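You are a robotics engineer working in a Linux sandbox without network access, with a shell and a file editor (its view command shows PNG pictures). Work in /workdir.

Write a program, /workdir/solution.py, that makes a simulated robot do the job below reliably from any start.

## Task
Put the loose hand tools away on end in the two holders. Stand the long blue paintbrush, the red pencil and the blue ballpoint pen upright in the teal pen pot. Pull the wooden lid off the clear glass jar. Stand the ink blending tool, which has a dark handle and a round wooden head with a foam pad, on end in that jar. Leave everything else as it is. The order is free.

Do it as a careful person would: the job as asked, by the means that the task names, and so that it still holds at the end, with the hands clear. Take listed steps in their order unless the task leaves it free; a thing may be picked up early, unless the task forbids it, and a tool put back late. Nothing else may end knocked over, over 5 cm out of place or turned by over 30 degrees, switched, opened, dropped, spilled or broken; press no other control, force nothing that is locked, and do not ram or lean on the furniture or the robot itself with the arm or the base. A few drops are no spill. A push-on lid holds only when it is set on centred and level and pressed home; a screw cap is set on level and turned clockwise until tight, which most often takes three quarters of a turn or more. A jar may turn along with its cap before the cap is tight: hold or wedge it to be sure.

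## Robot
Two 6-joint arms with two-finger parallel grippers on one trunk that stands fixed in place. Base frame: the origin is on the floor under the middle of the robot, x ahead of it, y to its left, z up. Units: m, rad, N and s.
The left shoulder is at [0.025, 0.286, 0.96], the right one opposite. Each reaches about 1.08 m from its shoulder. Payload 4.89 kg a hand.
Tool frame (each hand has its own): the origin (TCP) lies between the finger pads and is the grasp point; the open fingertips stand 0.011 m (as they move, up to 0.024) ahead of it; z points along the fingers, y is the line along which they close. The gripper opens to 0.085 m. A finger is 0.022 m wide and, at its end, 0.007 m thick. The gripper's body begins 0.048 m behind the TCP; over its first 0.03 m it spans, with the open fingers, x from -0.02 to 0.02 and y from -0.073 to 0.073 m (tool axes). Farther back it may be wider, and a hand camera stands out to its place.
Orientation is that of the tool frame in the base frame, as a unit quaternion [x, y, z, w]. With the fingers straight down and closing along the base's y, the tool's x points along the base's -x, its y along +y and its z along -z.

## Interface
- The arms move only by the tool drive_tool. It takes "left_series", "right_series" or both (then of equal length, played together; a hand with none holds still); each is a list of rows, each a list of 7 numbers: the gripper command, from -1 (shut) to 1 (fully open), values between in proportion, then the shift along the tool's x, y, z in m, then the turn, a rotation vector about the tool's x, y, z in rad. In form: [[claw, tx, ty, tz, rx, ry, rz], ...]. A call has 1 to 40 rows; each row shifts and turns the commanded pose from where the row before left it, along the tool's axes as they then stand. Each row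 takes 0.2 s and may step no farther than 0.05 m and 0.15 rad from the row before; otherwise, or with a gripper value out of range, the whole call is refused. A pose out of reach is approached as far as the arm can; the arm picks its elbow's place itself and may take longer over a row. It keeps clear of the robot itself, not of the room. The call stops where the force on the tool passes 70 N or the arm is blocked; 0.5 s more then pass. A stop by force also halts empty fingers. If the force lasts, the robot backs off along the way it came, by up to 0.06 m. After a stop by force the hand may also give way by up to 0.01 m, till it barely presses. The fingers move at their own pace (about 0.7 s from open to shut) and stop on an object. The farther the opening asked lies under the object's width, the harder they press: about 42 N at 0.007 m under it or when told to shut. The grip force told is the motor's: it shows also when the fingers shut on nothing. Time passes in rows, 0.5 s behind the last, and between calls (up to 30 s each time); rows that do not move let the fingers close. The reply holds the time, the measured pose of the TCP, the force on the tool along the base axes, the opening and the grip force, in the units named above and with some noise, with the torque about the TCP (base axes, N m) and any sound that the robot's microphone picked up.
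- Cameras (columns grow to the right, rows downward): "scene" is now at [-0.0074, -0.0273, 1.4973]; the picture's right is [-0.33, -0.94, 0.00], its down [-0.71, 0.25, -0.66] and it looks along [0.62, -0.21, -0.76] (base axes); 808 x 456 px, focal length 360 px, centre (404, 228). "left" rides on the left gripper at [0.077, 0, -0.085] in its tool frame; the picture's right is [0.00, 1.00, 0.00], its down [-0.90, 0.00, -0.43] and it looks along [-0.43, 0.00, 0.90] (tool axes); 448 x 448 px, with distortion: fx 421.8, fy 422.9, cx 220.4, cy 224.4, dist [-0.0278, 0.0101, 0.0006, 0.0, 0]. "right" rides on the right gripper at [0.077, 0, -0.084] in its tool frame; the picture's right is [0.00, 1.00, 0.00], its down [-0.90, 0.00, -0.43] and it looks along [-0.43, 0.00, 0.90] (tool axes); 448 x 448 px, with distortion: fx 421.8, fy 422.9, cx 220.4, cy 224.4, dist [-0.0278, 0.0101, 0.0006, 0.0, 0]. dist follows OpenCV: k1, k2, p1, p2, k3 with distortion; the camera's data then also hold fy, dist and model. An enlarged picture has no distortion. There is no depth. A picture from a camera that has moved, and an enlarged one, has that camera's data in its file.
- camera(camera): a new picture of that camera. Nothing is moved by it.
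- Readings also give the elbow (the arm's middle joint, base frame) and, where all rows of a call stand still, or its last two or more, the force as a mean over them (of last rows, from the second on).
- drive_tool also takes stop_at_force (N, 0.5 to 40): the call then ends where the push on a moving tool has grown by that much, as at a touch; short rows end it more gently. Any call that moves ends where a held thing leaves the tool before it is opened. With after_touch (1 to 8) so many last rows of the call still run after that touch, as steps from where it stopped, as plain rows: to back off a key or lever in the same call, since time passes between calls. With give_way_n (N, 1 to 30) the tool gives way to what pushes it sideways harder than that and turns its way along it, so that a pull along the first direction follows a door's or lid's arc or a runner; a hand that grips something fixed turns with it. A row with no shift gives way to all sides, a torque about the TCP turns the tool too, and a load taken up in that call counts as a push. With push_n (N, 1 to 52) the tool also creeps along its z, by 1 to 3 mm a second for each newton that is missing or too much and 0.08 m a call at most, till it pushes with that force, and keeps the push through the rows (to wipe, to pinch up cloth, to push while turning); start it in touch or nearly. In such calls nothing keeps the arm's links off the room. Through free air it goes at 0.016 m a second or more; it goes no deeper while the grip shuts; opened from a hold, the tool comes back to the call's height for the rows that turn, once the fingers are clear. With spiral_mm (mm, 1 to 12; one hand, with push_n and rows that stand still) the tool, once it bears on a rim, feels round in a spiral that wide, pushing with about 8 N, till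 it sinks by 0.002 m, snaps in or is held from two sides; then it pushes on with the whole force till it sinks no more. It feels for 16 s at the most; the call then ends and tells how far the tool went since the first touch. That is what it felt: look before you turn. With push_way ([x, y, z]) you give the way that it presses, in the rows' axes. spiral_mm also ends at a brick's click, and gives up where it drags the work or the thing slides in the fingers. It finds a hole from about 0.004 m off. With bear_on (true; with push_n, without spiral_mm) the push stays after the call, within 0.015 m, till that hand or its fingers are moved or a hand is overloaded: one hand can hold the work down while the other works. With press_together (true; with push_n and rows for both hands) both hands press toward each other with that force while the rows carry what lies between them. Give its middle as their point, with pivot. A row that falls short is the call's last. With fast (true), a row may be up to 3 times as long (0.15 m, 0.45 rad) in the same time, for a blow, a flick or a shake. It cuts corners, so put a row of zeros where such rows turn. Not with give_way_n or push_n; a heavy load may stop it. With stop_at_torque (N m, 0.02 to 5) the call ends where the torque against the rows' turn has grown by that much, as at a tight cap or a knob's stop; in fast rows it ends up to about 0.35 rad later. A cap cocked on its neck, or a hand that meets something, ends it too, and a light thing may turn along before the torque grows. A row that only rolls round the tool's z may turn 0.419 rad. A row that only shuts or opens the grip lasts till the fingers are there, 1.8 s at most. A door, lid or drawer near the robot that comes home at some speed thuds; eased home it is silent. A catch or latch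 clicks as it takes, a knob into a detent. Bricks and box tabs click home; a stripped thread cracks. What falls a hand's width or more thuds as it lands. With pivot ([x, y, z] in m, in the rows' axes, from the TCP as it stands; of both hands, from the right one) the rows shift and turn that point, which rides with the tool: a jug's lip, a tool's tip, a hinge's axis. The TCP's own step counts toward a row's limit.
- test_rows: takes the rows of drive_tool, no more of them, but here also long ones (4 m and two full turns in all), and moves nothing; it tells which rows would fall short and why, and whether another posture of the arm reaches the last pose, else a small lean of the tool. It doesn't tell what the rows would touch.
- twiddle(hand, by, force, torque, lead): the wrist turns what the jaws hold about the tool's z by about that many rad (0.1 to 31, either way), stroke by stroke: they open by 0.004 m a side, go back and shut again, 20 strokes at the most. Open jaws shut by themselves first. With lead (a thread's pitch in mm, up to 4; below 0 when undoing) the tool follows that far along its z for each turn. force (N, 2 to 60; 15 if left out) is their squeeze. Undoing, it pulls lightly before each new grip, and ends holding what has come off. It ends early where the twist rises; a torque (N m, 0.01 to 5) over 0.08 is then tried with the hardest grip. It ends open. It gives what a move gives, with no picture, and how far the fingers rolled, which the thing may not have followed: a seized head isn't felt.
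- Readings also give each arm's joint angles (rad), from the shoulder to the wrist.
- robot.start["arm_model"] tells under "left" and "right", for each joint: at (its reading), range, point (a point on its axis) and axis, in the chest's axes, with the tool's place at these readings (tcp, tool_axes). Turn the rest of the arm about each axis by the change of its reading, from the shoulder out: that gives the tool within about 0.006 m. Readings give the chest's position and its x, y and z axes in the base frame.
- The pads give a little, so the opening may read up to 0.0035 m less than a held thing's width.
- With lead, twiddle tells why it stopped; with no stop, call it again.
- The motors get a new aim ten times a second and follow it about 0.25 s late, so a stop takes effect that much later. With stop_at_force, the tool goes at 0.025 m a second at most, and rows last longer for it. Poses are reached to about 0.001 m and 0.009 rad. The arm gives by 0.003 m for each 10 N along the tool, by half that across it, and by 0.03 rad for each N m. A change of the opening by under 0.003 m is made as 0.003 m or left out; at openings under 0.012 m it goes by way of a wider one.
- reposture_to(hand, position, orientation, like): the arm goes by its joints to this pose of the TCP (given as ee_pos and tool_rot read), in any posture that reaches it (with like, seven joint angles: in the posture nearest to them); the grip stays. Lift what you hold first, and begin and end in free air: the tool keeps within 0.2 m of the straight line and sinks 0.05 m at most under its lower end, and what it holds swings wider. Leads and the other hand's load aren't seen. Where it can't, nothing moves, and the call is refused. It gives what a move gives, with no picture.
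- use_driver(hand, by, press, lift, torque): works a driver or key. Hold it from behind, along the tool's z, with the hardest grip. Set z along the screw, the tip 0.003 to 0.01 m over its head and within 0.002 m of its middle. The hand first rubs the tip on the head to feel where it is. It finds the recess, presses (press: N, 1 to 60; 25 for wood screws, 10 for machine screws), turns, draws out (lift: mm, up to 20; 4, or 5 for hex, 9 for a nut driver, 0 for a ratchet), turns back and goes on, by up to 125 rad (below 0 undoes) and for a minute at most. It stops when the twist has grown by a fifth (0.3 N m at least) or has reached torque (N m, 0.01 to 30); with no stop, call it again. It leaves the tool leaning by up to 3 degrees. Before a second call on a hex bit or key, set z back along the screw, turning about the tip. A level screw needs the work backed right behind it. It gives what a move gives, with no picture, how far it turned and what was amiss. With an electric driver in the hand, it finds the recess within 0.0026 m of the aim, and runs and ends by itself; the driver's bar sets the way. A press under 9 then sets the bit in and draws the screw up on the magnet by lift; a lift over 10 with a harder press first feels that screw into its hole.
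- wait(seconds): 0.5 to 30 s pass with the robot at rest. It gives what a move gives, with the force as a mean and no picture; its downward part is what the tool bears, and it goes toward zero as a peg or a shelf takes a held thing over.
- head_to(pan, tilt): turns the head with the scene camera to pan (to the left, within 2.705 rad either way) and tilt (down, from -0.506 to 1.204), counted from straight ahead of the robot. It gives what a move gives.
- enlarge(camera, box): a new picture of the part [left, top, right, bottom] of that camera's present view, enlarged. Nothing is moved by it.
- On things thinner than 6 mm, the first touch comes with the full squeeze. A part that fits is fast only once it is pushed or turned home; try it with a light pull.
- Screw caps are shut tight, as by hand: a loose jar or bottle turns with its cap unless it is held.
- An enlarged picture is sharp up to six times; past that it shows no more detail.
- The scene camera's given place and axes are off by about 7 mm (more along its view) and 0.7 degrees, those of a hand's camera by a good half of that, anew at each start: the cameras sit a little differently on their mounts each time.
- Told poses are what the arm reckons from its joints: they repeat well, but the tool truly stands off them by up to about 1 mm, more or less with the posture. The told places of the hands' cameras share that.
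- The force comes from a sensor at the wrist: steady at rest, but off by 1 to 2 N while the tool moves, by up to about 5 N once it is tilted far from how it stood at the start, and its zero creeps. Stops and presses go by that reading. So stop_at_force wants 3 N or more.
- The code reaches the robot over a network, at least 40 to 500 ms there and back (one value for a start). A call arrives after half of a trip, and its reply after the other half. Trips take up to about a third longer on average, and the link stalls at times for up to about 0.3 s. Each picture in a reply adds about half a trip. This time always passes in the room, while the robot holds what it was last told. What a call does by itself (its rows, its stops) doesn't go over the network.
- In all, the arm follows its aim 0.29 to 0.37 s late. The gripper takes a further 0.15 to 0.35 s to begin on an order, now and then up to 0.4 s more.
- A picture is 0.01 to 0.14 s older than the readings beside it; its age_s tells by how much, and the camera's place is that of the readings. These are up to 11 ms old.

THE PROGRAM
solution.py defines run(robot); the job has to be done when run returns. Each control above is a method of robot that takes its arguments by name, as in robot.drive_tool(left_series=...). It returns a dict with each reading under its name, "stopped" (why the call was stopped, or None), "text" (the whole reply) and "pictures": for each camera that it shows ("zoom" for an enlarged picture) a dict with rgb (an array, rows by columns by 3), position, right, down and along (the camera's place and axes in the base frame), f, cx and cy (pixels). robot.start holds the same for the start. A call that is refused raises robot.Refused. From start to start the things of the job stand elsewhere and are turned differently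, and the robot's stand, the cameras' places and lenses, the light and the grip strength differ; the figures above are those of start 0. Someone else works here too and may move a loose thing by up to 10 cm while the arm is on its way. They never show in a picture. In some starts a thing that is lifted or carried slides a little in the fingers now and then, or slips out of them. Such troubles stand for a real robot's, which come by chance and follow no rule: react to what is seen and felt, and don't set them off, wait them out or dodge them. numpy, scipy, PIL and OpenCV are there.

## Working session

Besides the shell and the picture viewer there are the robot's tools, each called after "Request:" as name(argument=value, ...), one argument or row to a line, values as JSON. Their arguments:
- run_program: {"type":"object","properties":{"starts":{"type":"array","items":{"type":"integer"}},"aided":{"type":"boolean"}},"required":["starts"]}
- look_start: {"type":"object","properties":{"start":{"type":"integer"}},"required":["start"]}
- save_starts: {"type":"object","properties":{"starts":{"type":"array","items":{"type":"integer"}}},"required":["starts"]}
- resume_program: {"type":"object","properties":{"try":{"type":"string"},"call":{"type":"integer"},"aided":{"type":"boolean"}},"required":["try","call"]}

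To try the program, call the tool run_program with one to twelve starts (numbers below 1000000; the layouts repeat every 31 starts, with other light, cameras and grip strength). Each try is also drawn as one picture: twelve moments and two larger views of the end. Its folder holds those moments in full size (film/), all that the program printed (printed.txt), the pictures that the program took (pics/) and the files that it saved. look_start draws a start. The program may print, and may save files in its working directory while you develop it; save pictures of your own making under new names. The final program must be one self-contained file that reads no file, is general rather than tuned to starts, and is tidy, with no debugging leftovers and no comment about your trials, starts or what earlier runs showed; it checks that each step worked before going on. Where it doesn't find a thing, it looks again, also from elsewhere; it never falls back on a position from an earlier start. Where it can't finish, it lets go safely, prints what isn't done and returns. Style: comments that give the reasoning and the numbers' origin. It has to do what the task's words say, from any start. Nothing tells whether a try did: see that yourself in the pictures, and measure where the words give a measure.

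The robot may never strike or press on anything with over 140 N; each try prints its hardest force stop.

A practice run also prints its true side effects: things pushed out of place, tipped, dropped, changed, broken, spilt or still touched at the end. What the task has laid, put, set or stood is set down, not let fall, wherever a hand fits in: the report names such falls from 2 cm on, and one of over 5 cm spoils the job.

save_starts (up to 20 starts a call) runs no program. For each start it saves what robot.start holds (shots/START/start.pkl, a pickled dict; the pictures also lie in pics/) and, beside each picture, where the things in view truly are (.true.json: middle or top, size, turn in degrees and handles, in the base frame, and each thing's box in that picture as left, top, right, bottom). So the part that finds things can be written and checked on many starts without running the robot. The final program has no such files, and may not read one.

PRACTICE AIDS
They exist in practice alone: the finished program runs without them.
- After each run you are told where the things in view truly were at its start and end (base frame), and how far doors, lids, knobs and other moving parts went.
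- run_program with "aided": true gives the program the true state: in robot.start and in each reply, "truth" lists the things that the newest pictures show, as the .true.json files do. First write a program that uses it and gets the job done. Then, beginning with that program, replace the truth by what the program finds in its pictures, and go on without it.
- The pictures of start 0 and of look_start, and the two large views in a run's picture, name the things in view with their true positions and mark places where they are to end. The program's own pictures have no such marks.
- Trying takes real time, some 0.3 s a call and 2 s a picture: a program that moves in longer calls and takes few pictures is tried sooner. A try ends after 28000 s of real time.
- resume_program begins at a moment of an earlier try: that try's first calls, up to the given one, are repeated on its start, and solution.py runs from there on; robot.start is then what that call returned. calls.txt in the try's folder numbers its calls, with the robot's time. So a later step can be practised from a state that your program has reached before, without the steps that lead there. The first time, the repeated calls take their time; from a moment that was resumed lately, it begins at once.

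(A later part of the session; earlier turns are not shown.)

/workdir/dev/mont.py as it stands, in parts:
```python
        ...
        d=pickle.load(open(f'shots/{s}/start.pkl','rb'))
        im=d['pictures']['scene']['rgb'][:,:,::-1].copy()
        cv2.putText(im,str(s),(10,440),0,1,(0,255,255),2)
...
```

View /workdir/view/a.png

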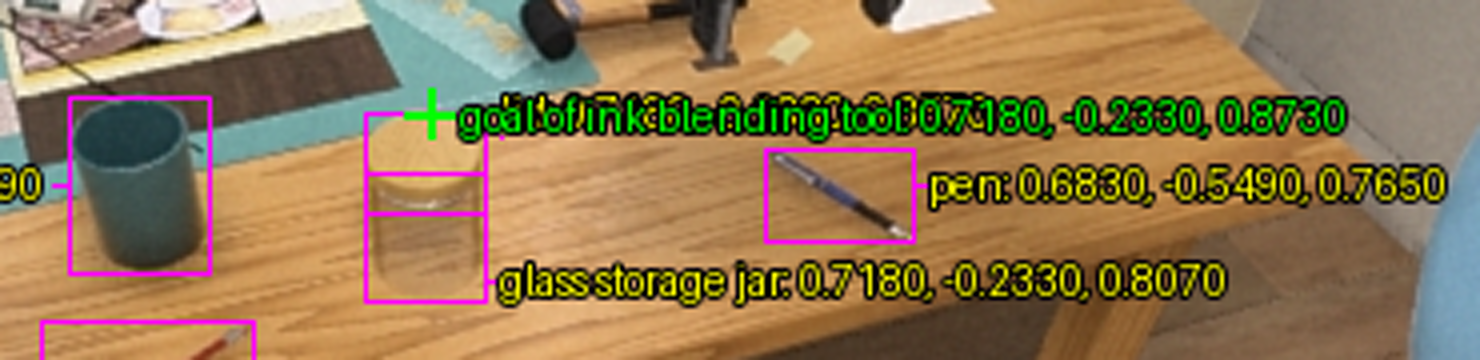

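```bash
cd /workdir; cat > dev/xlib.py <<'E'
import time, pickle
import numpy as np
from scipy.spatial.transform import Rotation as Rot
np.set_printoptions(precision=4, suppress=True, linewidth=160)
def frame(R,p):
    T=np.eye(4);T[:3,:3]=R;T[:3,3]=p;return T
DOWN=np.diag([-1.,1,-1])
def Rz(a): return Rot.from_rotvec([0,0,a]).as_matrix()
def Ry(a): return Rot.from_rotvec([0,a,0]).as_matrix()
def Rx(a): return Rot.from_rotvec([a,0,0]).as_matrix()
class X:
    def __init__(s,robot):
        s.r=robot; s.last=robot.start; s.grip={'left':1.,'right':1.}; s.n=0
        s.truth={}
        s.note(robot.start)
    def note(s,r):
        if 'left_ee_pos' in r: s.last=r
        t=r.get('truth')
        if t:
            if isinstance(t,dict): t=t['things']
            for x in t: s.truth[x['name']]=x
        return r
    def pose(s,h): return frame(Rot.from_quat(s.last[h+'_tool_rot']).as_matrix(),s.last[h+'_ee_pos'])
    def rows(s,A,B,g,step=0.04,turn=0.14):
        rv=Rot.from_matrix(A[:3,:3].T@B[:3,:3]).as_rotvec(); d=B[:3,3]-A[:3,3]
        n=max(1,int(np.ceil(max(np.linalg.norm(d)/step,np.linalg.norm(rv)/turn))))
        out=[];R=A[:3,:3]
        for i in range(n):
            out.append([g,*(R.T@d/n),*(rv/n)]);R=R@Rot.from_rotvec(rv/n).as_matrix()
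        return [[float(v) for v in r] for r in out]
    def go(s,h,R,p,g=None,step=0.04,**kw):
        if g is not None: s.grip[h]=g
        rows=s.rows(s.pose(h),frame(R,p),s.grip[h],step)
        for i in range(0,len(rows),40):
            r=s.note(s.r.drive_tool(**{h+'_series':rows[i:i+40]},**kw))
        P=s.pose(h)
        print('go',h,np.array(p),'err',P[:3,3]-p,Rot.from_matrix(P[:3,:3]@R.T).as_rotvec(),'F',r[h+'_wrist_force'],'w',r[h+'_grip_width'],r[h+'_grasp_force'],'t',r['clock'],r['stopped'],list(r['pictures']))
        return r
    def claw(s,h,g,n=1):
        s.grip[h]=g
        r=s.note(s.r.drive_tool(**{h+'_series':[[g,0,0,0,0,0,0]]*n}))
        print('claw',h,g,'F',r[h+'_wrist_force'],'w',r[h+'_grip_width'],r[h+'_grasp_force'],'t',r['clock'],r['stopped'])
        return r
    def keep(s,name,r):
        s.note(r)
        pickle.dump(r,open(name+'.pkl','wb'))
        return r
    def cam(s,h,name): return s.keep(name,s.r.camera(camera=h))
    def zoom(s,h,box,name): return s.keep(name,s.r.enlarge(camera=h,box=box))
E
cat > dev/x1.py <<'E'
def run(robot):
    x=X(robot)
    print(robot.start['truth'])
    t=time.time()
    r=x.keep('head',robot.head_to(pan=-0.1,tilt=0.8)); print(r['text'],list(r),time.time()-t)
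    r=x.cam('scene','s0'); print(r['text'],list(r),time.time()-t)
    r=x.zoom('scene',[200,130,600,330],'z0'); print(r['text'],list(r),time.time()-t, {k:(v if k!='rgb' else v.shape) for k,v in r['pictures']['zoom'].items()})
    r=x.zoom('scene',[380,180,500,260],'z1'); print({k:(v if k!='rgb' else v.shape) for k,v in r['pictures']['zoom'].items()})
    T=x.truth
    def over(h,name,z,dx=-0.03):
        c=np.array(T[name]['centre']); 
        r=x.go(h,DOWN,[c[0]+dx,c[1],z]); x.cam(h,name.replace(' ','_'))
        return r
    r=over('left','ink blending tool',0.88,0); print(r['text'])
    r=x.zoom('left',[124,150,324,350],'z2'); print({k:(v if k!='rgb' else v.shape) for k,v in r['pictures']['zoom'].items()})
    over('left','art brush',0.95)
    over('left','pencil',0.95)
    over('left','teal pen pot',0.97)
    x.go('left',DOWN,[0.6,0.25,1.1])
    over('right','pen',0.92)
    over('right','lid',0.97)
    c=np.array(T['lid']['centre'])
    x.go('right',DOWN,[c[0],c[1],0.92]); x.cam('right','lid2')
    x.go('right',DOWN,[c[0],c[1],0.866],stop_at_force=8); x.cam('right','lid3')
    x.claw('right',-1); x.claw('right',-1,4)
    for dz in (0.003,0.006,0.01,0.015,0.02):
        x.go('right',DOWN,[c[0],c[1],0.866+dz],step=0.003)
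        r=x.note(robot.wait(seconds=1)); print(r['text'])
    r=x.zoom('scene',[380,160,500,260],'z3'); print(r['truth'])
    x.go('right',DOWN,[c[0],c[1],0.866],stop_at_force=5)
    x.claw('right',1)
    x.go('right',DOWN,[c[0],c[1],1.0])
E
cat dev/xlib.py dev/x1.py > solution.py
```

```text
(no output)
```

Request:
run_program(
  starts=[0],
  aided=true,
)

```text
start 0: the program ran to its end; ended at 46 s after 38 calls; force stops 0; side effects: none; picture: runs/003_start0/film.png
truly, at the start (base frame, m): art brush middle [0.757, 0.169, 0.765], turned 50.0 degrees; teal pen pot middle [0.813, -0.047, 0.809], turned 179.0 degrees; pencil middle [0.659, -0.019, 0.764], turned 116.0 degrees; pen middle [0.683, -0.549, 0.765], turned -156.0 degrees; glass storage jar middle [0.718, -0.233, 0.807], turned -22.0 degrees; ink blending tool middle [0.744, 0.31, 0.775], turned -90.0 degrees; lid middle [0.718, -0.233, 0.857], turned -22.0 degrees
truly, at the end (base frame, m): art brush middle [0.757, 0.169, 0.765], turned 50.0 degrees; teal pen pot middle [0.813, -0.047, 0.809], turned 179.0 degrees; pencil middle [0.659, -0.019, 0.764], turned 116.0 degrees; pen middle [0.683, -0.549, 0.765], turned -156.0 degrees; glass storage jar middle [0.718, -0.233, 0.807], turned -22.0 degrees; ink blending tool middle [0.744, 0.31, 0.775], turned -90.0 degrees; lid middle [0.718, -0.233, 0.857], turned -22.0 degrees; bottom page margin middle [0.941, -0.121, 0.762], turned to 0.0 degrees (shut -150.0, open 150.0); yellow letter n sticker middle [0.945, -0.376, 0.763], turned -176.0 degrees; yellow letter u sticker middle [0.966, -0.374, 0.763], turned -178.0 degrees; lower page margin middle [0.986, -0.121, 0.762], turned to -0.0 degrees (shut -150.0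, open 150.0); black rubber mallet middle [0.935, -0.491, 0.775], turned -90.0 degrees; yellow letter f sticker middle [0.985, -0.362, 0.763], turned -152.0 degrees; wax paper sheet middle [1.007, -0.335, 0.762], its own corners [[0.9, -0.356, 0.762], [0.925, -0.406, 0.762], [1.114, -0.311, 0.762], [1.096, -0.274, 0.762]], 100% lying open; yellow letter n sticker middle [1.014, -0.349, 0.763], turned -126.0 degrees; yellow letter p sticker middle [1.039, -0.333, 0.763], turned -170.0 degrees
truly, parts that move: embossing folder lid turns from 0 (shut) to 78 (open) degrees: -0 at the start, -0 to -0 on the way, -0 at the end; press bed slides from 0 (shut) to 165 (open) mm: 0 at the start, 0 to 0 on the way, 0 at the end; press crank turns from 0 (shut) to 360 (open) degrees: 0 at the start, 0 to 0 on the way, 0 at the end; bottom page margin turns from -150 (shut) to 150 (open) degrees: 0 at the start, 0 to 0 on the way, 0 at the end; lower page margin turns from -150 (shut) to 150 (open) degrees: -0 at the start, -0 to -0 on the way, -0 at the end
 'centre': [0.718, -0.233, 0.826], 'size': [0.08, 0.08, 0.094], 'yaw': -22.0, 'tilt': 0, 'foot_top_z': [0.778, 0.873]}, {'name': 'ink blending tool', 'centre': [0.744, 0.31, 0.775], 'size': [0.032, 0.032, 0.079], 'yaw': -90.0, 'tilt': 95, 'foot_top_z': [0.753, 0.796]}, {'name': 'lid', 'centre': [0.718, -0.233, 0.876], 'size': [0.08, 0.08, 0.025], 'yaw': -22.0, 'tilt': 0, 'foot_top_z': [0.863, 0.888]}, {'name': 'bottom page margin', 'centre': [0.941, -0.121, 0.762], 'moves': 'turns', 'axis': [0.01, -1.0, 0.0], 'pivot': [0.962, 0.031, 0.762], 'now': 0.0, 'shut_open': [-150.0, 150.0]}, {'name': 'yellow letter n sticker', 'centre': [0.945, -0.376, 0.763], 'size': [0.017, 0.022, 0.001], 'yaw': -176.0, 'tilt': 0, 'foot_top_z': [0.762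, 0.764]}, {'name': 'yellow letter u sticker', 'centre': [0.966, -0.374, 0.763], 'size': [0.017, 0.022, 0.001], 'yaw': -178.0, 'tilt': 0, 'foot_top_z': [0.762, 0.764]}, {'name': 'lower page margin', 'centre': [0.986, -0.121, 0.762], 'moves': 'turns', 'axis': [0.01, -1.0, 0.0], 'pivot': [1.007, 0.032, 0.762], 'now': -0.0, 'shut_open': [-150.0, 150.0]}, {'name': 'black rubber mallet', 'centre': [0.935, -0.491, 0.775], 'size': [0.202, 0.056, 0.035], 'yaw': -90.0, 'tilt': 3, 'foot_top_z': [0.752, 0.798]}, {'name': 'wax paper sheet', 'centre': [1.007, -0.335, 0.762], 'corners': [[1.114, -0.311, 0.762], [1.096, -0.274, 0.762], [0.9, -0.356, 0.762], [0.925, -0.406, 0.762]], 'top_z': 0.762, 'own_corners': [[0.9, -0.356, 0.762], [0.925, -0.406, 0.762], [1.114, -0.311, 0.762], [1.096, -0.274, 0.762]], 'lies_open': 1.0}, {'name': 'brown card offcut', 'centre': [0.869, -0.536, 0.76], 'size': [0.046, 0.022, 0.0], 'yaw': -90.0, 'tilt': 0, 'foot_top_z': [0.76, 0.76]}, {'name': 'dotted washi tape roll', 'centre': [1.061, -0.361, 0.77], 'size': [0.045, 0.045, 0.015], 'yaw': -90.0, 'tilt': 0, 'foot_top_z': [0.762, 0.777]}, {'name': 'dark brown paper strip', 'centre': [1.024, -0.025, 0.763], 'corners': [[1.157, 0.05, 0.762], [1.154, 0.054, 0.762], [0.891, -0.099, 0.762], [0.894, -0.104, 0.762]], 'top_z': 0.763, 'own_corners': [[1.154, 0.054, 0.762], [0.891, -0.099, 0.762], [0.894, -0.104, 0.762], [1.157, 0.05, 0.762]], 'lies_open': 1.0}]
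go right [ 0.718 -0.233  0.866] err [-0.0007 -0.0001  0.001 ] [ 0.    -0.002  0.   ] F [0.3, -0.1, -2.9] w 0.0801 41.9 t 42.8 None []
claw right 1 F [0.4, 0.1, 0.3] w 0.0852 0.0 t 44.1 None
go right [ 0.718 -0.233  1.   ] err [ 0.0002 -0.0003 -0.0001] [0.002 0.004 0.   ] F [-0.3, 0.1, -0.3] w 0.0852 0.1 t 45.7 None []
```

```bash
cd /workdir; ls runs/003_start0 runs/003_start0/pics | head -90; cut -c1-330 runs/003_start0/printed.txt | head -120
```

```text
runs/003_start0:
art_brush.pkl
calls.txt
film
film.png
head.pkl
ink_blending_tool.pkl
lid.pkl
lid2.pkl
lid3.pkl
pen.pkl
pencil.pkl
pics
printed.txt
s0.pkl
solution.py
teal_pen_pot.pkl
z0.pkl
z1.pkl
z2.pkl
z3.pkl

runs/003_start0/pics:
000_left.json
000_left.png
000_right.json
000_right.png
000_scene.json
000_scene.png
002_scene.json
002_scene.png
003_zoom.json
003_zoom.png
004_zoom.json
004_zoom.png
006_left.json
006_left.png
007_zoom.json
007_zoom.png
010_left.json
010_left.png
012_left.json
012_left.png
014_left.json
014_left.png
018_right.json
018_right.png
021_right.json
021_right.png
023_right.json
023_right.png
025_right.json
025_right.png
041_zoom.json
041_zoom.png
[{'name': 'art brush', 'centre': [0.757, 0.169, 0.765], 'size': [0.225, 0.009, 0.01], 'yaw': 50.0, 'tilt': 0, 'foot_top_z': [0.76, 0.77]}, {'name': 'teal pen pot', 'centre': [0.813, -0.047, 0.809], 'size': [0.08, 0.08, 0.098], 'yaw': 179.0, 'tilt': 0, 'foot_top_z': [0.76, 0.858]}, {'name': 'pencil', 'centre': [0.659, -0.019, 0.7
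clock: 1.3
left_ee_pos: [0.5382, 0.157, 1.1697]
left_tool_rot: [0.0, 1.0, 0.0, 0.0]
left_wrist_force: [-0.1, 0.2, -0.2]
left_ft_torque: [-0.03, -0.03, 0.0]
left_grip_width: 0.0852
left_grasp_force: 0.0
left_joint angles: [0.255, 0.089, 0.0, 1.408, 1.499, 1.571, 0.255]
left_elbow: [0.0951, 0.404, 1.3829]
right_ee_pos: [0.5126, -0.3737, 1.0799]
right_tool_rot: [0.0, 1.0, 0.0, -0.001]
right_wrist_force: [-0.1, 0.0, -0.1]
right_ft_torque: [0.01, 0.0, -0.01]
right_grip_width: 0.0852
right_grasp_force: 0.1
right_joint angles: [-0.197, -0.124, 0.0, 1.847, 1.723, 1.571, -0.197]
right_elbow: [0.0102, -0.4029, 1.3821]
chest position: [-0.0002, -0.0002, 0.9599]
chest axes: [[1.0, 0.0, 0.0], [0.0, 1.0, 0.0], [0.0, 0.0, 1.0]]
head pan, tilt: [-0.099, 0.799] ['stopped', 'text', 'clock', 'left_ee_pos', 'left_tool_rot', 'left_wrist_force', 'left_ft_torque', 'left_grip_width', 'left_grasp_force', 'left_joint angles', 'left_elbow', 'right_ee_pos', 'right_tool_rot', 'right_wrist_force', 'right_ft_torque', 'right_grip_width', 'right_grasp_force', 'right_joi
taken ['stopped', 'text', 'taken', 'truth', 'pictures'] 2.5887649059295654
2.02 times; it has an f, cx and cy of its own ['stopped', 'text', '2.02 times; it has an f, cx and cy of its own', 'truth', 'pictures'] 4.137357711791992 {'position': array([-0.0001, -0.0085,  1.5021]), 'right': array([-0.0986, -0.9951,  0.    ]), 'down': array([-0.7134,  0.0706, -0.6972]), 'along': array([ 0.6938, -0.0687, -0.7
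{'position': array([-0.0001, -0.0085,  1.5021]), 'right': array([-0.0986, -0.9951,  0.    ]), 'down': array([-0.7134,  0.0706, -0.6972]), 'along': array([ 0.6938, -0.0687, -0.7169]), 'f': 2050.0, 'cx': 198.8, 'cy': 273.6, 'age_s': 0.017, 'rgb': (456, 808, 3)}
go left [0.744 0.31  0.88 ] err [ 0.0004  0.0002 -0.0008] [-0.002  0.002  0.   ] F [0.5, 0.3, 0.0] w 0.0852 0.1 t 4.9 None []
clock: 4.9
left_ee_pos: [0.7444, 0.3102, 0.8792]
left_tool_rot: [0.0, 1.0, -0.001, -0.001]
left_wrist_force: [0.5, 0.3, 0.0]
left_ft_torque: [-0.04, 0.04, 0.04]
left_grip_width: 0.0852
left_grasp_force: 0.1
left_joint angles: [-0.037, 0.595, 0.0, 1.484, 2.077, 1.569, -0.035]
left_elbow: [0.2981, 0.422, 1.312]
right_ee_pos: [0.5125, -0.3738, 1.08]
right_tool_rot: [0.0, 1.0, 0.0, 0.0]
right_wrist_force: [0.0, 0.1, -0.1]
right_ft_torque: [-0.03, 0.02, -0.01]
right_grip_width: 0.0852
right_grasp_force: 0.0
right_joint angles: [-0.197, -0.124, 0.0, 1.848, 1.723, 1.571, -0.197]
right_elbow: [0.0102, -0.4029, 1.3821]
left joints allow a turn about the tool's z of: [2.967, -2.967]
chest position: [-0.0003, -0.0003, 0.9599]
chest axes: [[1.0, 0.0, 0.0001], [0.0, 1.0, 0.0001], [-0.0001, -0.0001, 1.0]]
head pan, tilt: [-0.099, 0.799]
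{'position': array([0.6666, 0.3101, 0.964 ]), 'right': array([-0.0005,  1.    , -0.0024]), 'down': array([0.9024, 0.0015, 0.4308]), 'along': array([ 0.4308, -0.0019, -0.9024]), 'f': 941.5, 'cx': 215.8, 'cy': 166.8, 'age_s': 0.027, 'rgb': (448, 448, 3)}
go left [0.727 0.169 0.95 ] err [-0.0005 -0.0001  0.    ] [ 0.002 -0.002  0.002] F [0.2, -0.1, -1.1] w 0.0852 0.1 t 6.9 None []
go left [ 0.629 -0.019  0.95 ] err [-0.0002 -0.0004  0.0002] [0.002 0.    0.   ] F [0.9, -0.1, -0.2] w 0.0852 0.1 t 9.1 None []
go left [ 0.783 -0.047  0.97 ] err [-0.0005  0.0003  0.    ] [0.    0.002 0.   ] F [0.5, 0.5, -0.6] w 0.0852 0.0 t 10.9 None []
go left [0.6  0.25 1.1 ] err [-0.0002  0.0013 -0.0013] [-0.004 -0.002  0.   ] F [0.4, -0.1, -0.1] w 0.0852 0.1 t 13.9 None []
go right [ 0.653 -0.549  0.92 ] err [ 0.0001 -0.0003  0.0007] [0.002 0.004 0.   ] F [0.1, -0.1, 0.3] w 0.0852 0.0 t 16.0 None []
go right [ 0.688 -0.233  0.97 ] err [ 0.0001  0.0005 -0.001 ] [-0.004 -0.004  0.   ] F [-0.2, -0.2, -0.2] w 0.0852 0.0 t 19.0 None []
go right [ 0.718 -0.233  0.92 ] err [ 0.0004 -0.0007 -0.0001] [-0.002 -0.002  0.   ] F [-0.2, 0.5, -0.1] w 0.0852 0.1 t 20.3 None []
go right [ 0.718 -0.233  0.866] err [-0.0003  0.0002  0.0001] [-0.002 -0.004  0.   ] F [-0.2, 0.6, 0.0] w 0.0852 0.0 t 23.4 None []
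claw right -1 F [-0.4, -0.2, 0.0] w 0.0801 41.4 t 25.6 None
claw right -1 F [-0.5, -0.1, 0.0] w 0.0801 41.4 t 27.2 None
go right [ 0.718 -0.233  0.869] err [ 0.0004  0.0003 -0.0015] [0. 0. 0.] F [-0.2, 0.5, -3.4] w 0.0801 41.2 t 28.1 None []
clock: 29.8
left_ee_pos: [0.6, 0.2507, 1.0986]
left_tool_rot: [0.0, 1.0, 0.0, 0.0]
left_wrist_force: [0.2, -0.1, -0.2]
left_mean force: [0.34, 0.15, -0.15]
left_ft_torque: [0.02, 0.03, 0.01]
left_grip_width: 0.0852
left_grasp_force: 0.0
left_joint angles: [0.065, 0.141, 0.0, 1.532, 1.674, 1.571, 0.065]
left_elbow: [0.1191, 0.4089, 1.3811]
right_ee_pos: [0.7183, -0.2327, 0.8674]
right_tool_rot: [0.0, 1.0, 0.0, 0.001]
right_wrist_force: [-0.3, 0.0, -3.6]
right_mean force: [-0.14, 0.22, -3.17]
right_ft_torque: [-0.01, -0.01, 0.0]
right_grip_width: 0.0801
right_grasp_force: 42.1
right_joint angles: [0.08, 0.59, 0.0, 1.529, 2.121, 1.571, 0.08]
right_elbow: [0.295, -0.3939, 1.3129]
chest position: [-0.0001, -0.0002, 0.9599]
chest axes: [[1.0, 0.0, -0.0001], [0.0, 1.0, 0.0], [0.0001, 0.0, 1.0]]
head pan, tilt: [-0.099, 0.799]
go right [ 0.718 -0.233  0.872] err [ 0.0006 -0.0008  0.0006] [0.002 0.008 0.   ] F [0.0, 0.2, -3.1] w 0.0801 41.5 t 30.9 None []
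clock: 32.6
left_ee_pos: [0.6, 0.2507, 1.0986]
left_tool_rot: [0.0, 1.0, 0.0, 0.0]
left_wrist_force: [0.2, 0.1, -0.1]
left_mean force: [0.35, 0.16, -0.15]
left_ft_torque: [0.0, 0.03, 0.02]
left_grip_width: 0.0852
left_grasp_force: 0.0
left_joint angles: [0.065, 0.141, 0.0, 1.532, 1.674, 1.571, 0.065]
left_elbow: [0.1191, 0.4089, 1.3811]
right_ee_pos: [0.7176, -0.2336, 0.873]
right_tool_rot: [0.0, 1.0, 0.0, -0.004]
right_wrist_force: [-0.3, 0.1, -3.4]
right_mean force: [-0.05, 0.25, -3.2]
right_ft_torque: [-0.01, -0.03, 0.01]
right_grip_width: 0.0801
right_grasp_force: 41.8
right_joint angles: [0.079, 0.583, 0.0, 1.52, 2.096, 1.569, 0.079]
right_elbow: [0.293, -0.3947, 1.315]
chest position: [-0.0001, -0.0002, 0.9599]
chest axes: [[1.0, 0.0, -0.0001], [0.0, 1.0, 0.0], [0.0001, 0.0, 1.0]]
head pan, tilt: [-0.099, 0.799]
go right [ 0.718 -0.233  0.876] err [0.0007 0.     0.    ] [ 0.    -0.002  0.   ] F [-0.2, 0.4, -3.6] w 0.0801 41.9 t 33.7 None []
clock: 35.4
left_ee_pos: [0.6, 0.2507, 1.0986]
left_tool_rot: [0.0, 1.0, 0.0, 0.0]
left_wrist_force: [0.4, 0.2, -0.2]
left_mean force: [0.32, 0.11, -0.2]
left_ft_torque: [-0.03, 0.04, 0.02]
left_grip_width: 0.0852
left_grasp_force: 0.1
left_joint angles: [0.065, 0.141, 0.0, 1.532, 1.674, 1.571, 0.065]
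left_elbow: [0.1191, 0.4089, 1.3811]
right_ee_pos: [0.7187, -0.233, 0.876]
right_tool_rot: [0.0, 1.0, 0.0, 0.001]
right_wrist_force: [-0.3, 0.1, -4.1]
right_mean force: [-0.36, 0.22, -3.62]
right_ft_torque: [0.0, -0.04, -0.01]
right_grip_width: 0.0801
```

```bash
cd /workdir; grep -E "^(go|claw|right_mean)" runs/003_start0/printed.txt | tail -12; cat > dev/tile.py <<'E'
import sys,cv2,numpy as np,os
def tile(files,out,cols=4,scale=1.0):
    ims=[]
    for f in files:
        im=cv2.imread(f) if isinstance(f,str) else f.copy()
        if scale!=1: im=cv2.resize(im,None,fx=scale,fy=scale,interpolation=cv2.INTER_AREA if scale<1 else cv2.INTER_CUBIC)
        if isinstance(f,str): cv2.putText(im,os.path.basename(f)[:-4],(4,14),0,0.45,(0,255,255),1)
        ims.append(im)
    h=max(i.shape[0] for i in ims);w=max(i.shape[1] for i in ims)
    rows=(len(ims)+cols-1)//cols
    M=np.zeros((rows*h,cols*w,3),np.uint8)
    for k,i in enumerate(ims): M[k//cols*h:k//cols*h+i.shape[0],k%cols*w:k%cols*w+i.shape[1]]=i
    cv2.imwrite(out,M)
if __name__=='__main__':
    tile(sys.argv[4:],sys.argv[1],int(sys.argv[2]),float(sys.argv[3]))
E
cd runs/003_start0/pics; python3 /workdir/dev/tile.py /workdir/view/a.png 3 1 006_left.png 007_zoom.png 010_left.png 012_left.png 014_left.png 018_right.png 021_right.png 023_right.png 025_right.png;  python3 /workdir/dev/tile.py /workdir/view/b.png 2 1 003_zoom.png 004_zoom.png 041_zoom.png 002_scene.png
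```

```text
right_mean force: [-0.14, 0.22, -3.17]
go right [ 0.718 -0.233  0.872] err [ 0.0006 -0.0008  0.0006] [0.002 0.008 0.   ] F [0.0, 0.2, -3.1] w 0.0801 41.5 t 30.9 None []
right_mean force: [-0.05, 0.25, -3.2]
go right [ 0.718 -0.233  0.876] err [0.0007 0.     0.    ] [ 0.    -0.002  0.   ] F [-0.2, 0.4, -3.6] w 0.0801 41.9 t 33.7 None []
right_mean force: [-0.36, 0.22, -3.62]
go right [ 0.718 -0.233  0.881] err [0.0001 0.0001 0.0002] [ 0.    -0.002  0.   ] F [-0.1, 0.2, -3.5] w 0.0801 42.0 t 36.5 None []
right_mean force: [-0.11, 0.12, -3.47]
go right [ 0.718 -0.233  0.886] err [ 0.      0.0001 -0.0007] [ 0.    -0.002  0.   ] F [0.1, -0.1, -3.3] w 0.0801 41.6 t 39.3 None []
right_mean force: [-0.07, 0.01, -3.45]
go right [ 0.718 -0.233  0.866] err [-0.0007 -0.0001  0.001 ] [ 0.    -0.002  0.   ] F [0.3, -0.1, -2.9] w 0.0801 41.9 t 42.8 None []
claw right 1 F [0.4, 0.1, 0.3] w 0.0852 0.0 t 44.1 None
go right [ 0.718 -0.233  1.   ] err [ 0.0002 -0.0003 -0.0001] [0.002 0.004 0.   ] F [-0.3, 0.1, -0.3] w 0.0852 0.1 t 45.7 None []
```

View /workdir/view/a.png

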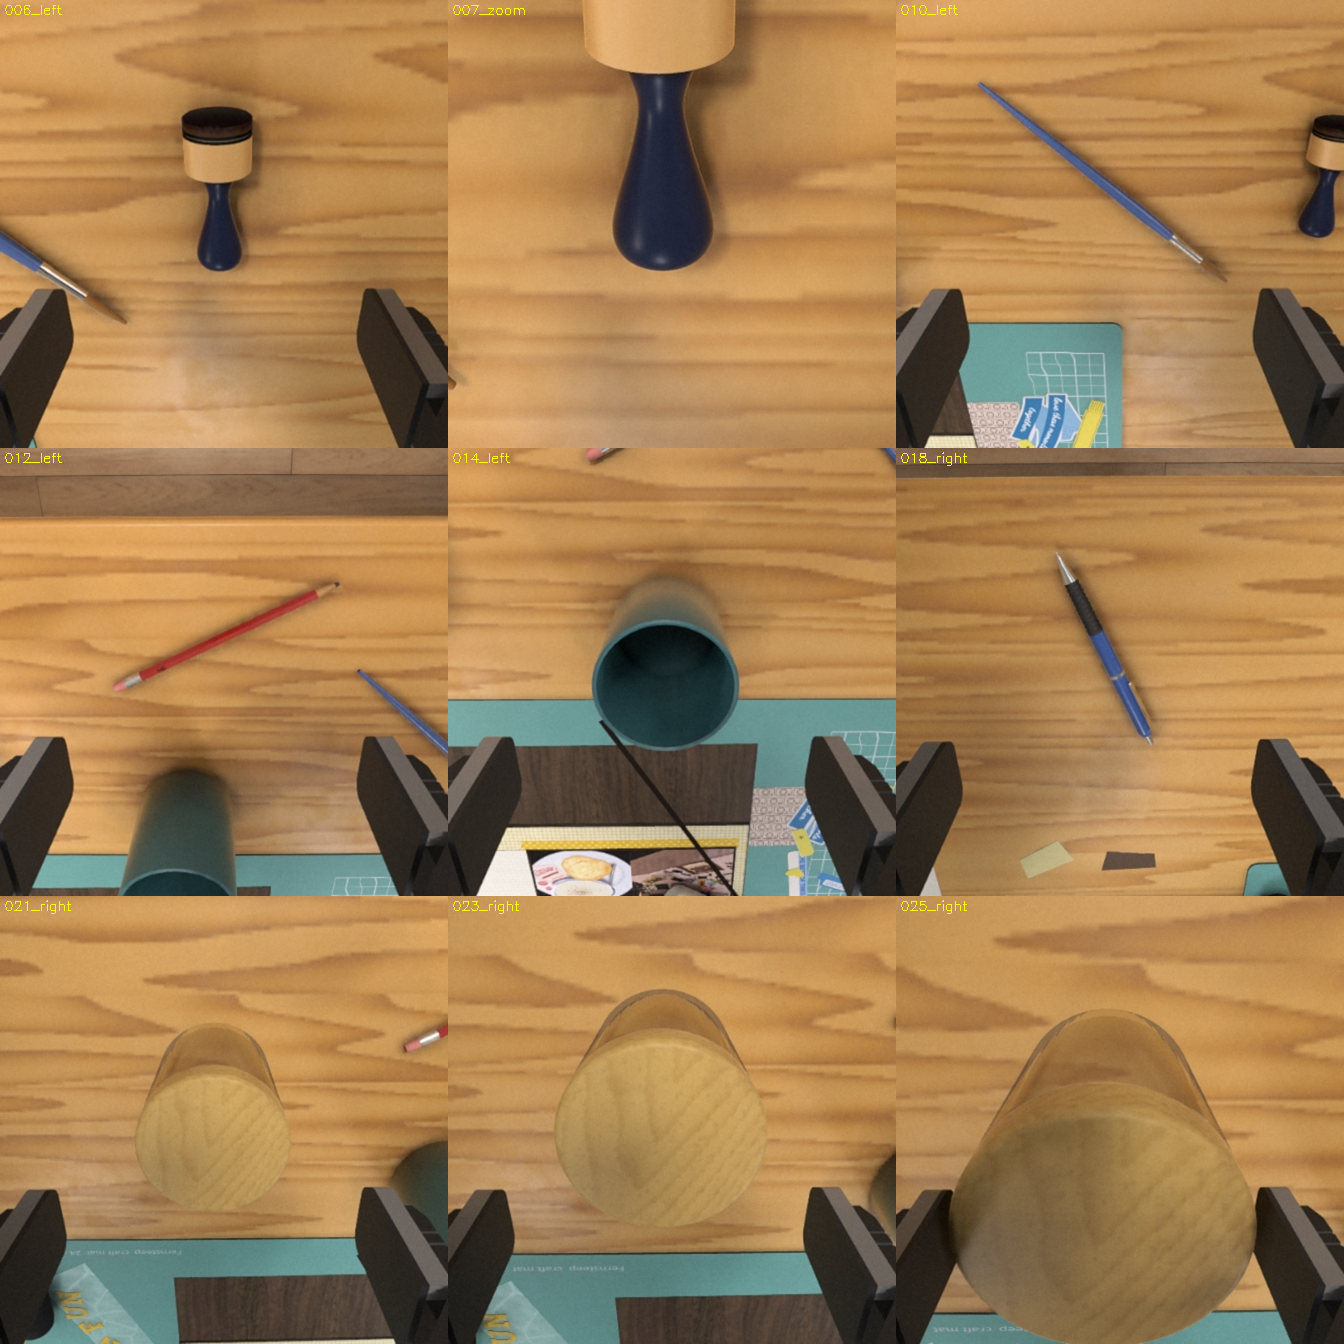

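View /workdir/view/b.png

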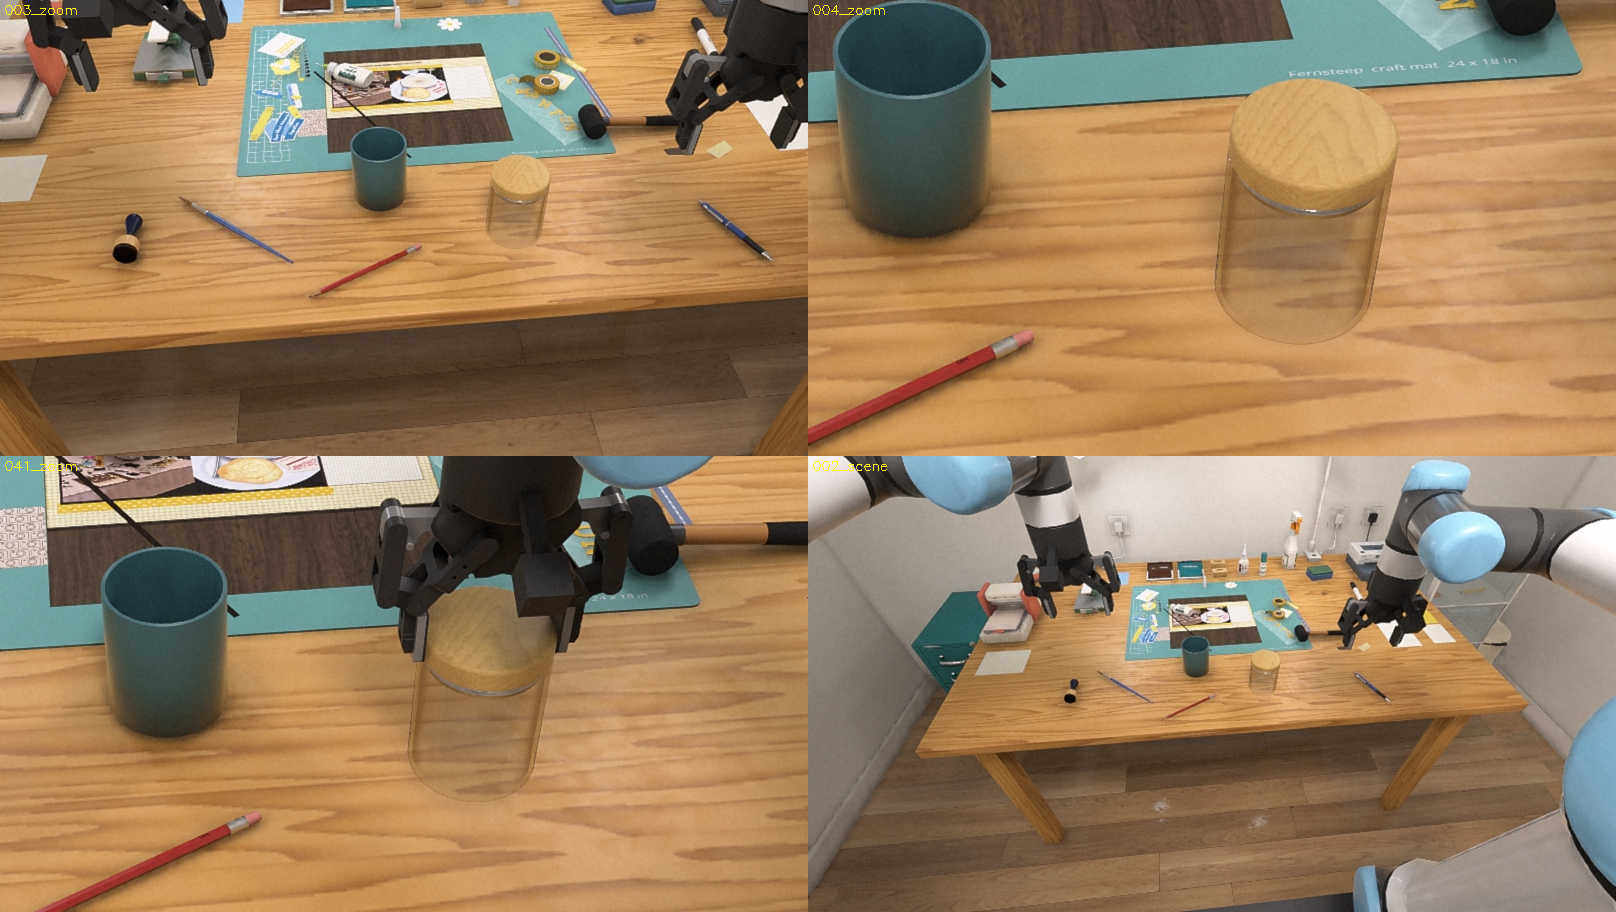

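```bash
cd /workdir
cat > dev/rect0.py <<'E'
import pickle, numpy as np, cv2
def rect(p,z=0.76,x0=0.45,x1=1.5,y0=-1.1,y1=1.0,res=0.0015):
    xs=np.arange(x1,x0,-res);ys=np.arange(y1,y0,-res)
    P=np.stack(np.broadcast_arrays(xs[:,None],ys[None,:],z),-1)-p['position']
    d=P@p['along'];u=p['cx']+p['f']*(P@p['right'])/d;v=p['cy']+p['f']*(P@p['down'])/d
    im=cv2.remap(p['rgb'],u.astype('f'),v.astype('f'),cv2.INTER_CUBIC)[:,:,::-1].copy()
    for x in np.arange(0.5,1.5,0.1):
        r=int((x1-x)/res);cv2.line(im,(0,r),(20,r),(0,0,255));cv2.putText(im,'%.1f'%x,(22,r+4),0,0.4,(0,0,255))
    for y in np.arange(-1,1,0.1):
        c=int((y1-y)/res);cv2.line(im,(c,im.shape[0]-15),(c,im.shape[0]),(0,255,255));cv2.putText(im,'%.1f'%y,(c-10,im.shape[0]-20),0,0.4,(0,255,255))
    return im
p=pickle.load(open('runs/003_start0/s0.pkl','rb'))['pictures']['scene']
cv2.imwrite('view/a.png',rect(p))
E
python3 dev/rect0.py
```

```text
(no output)
```

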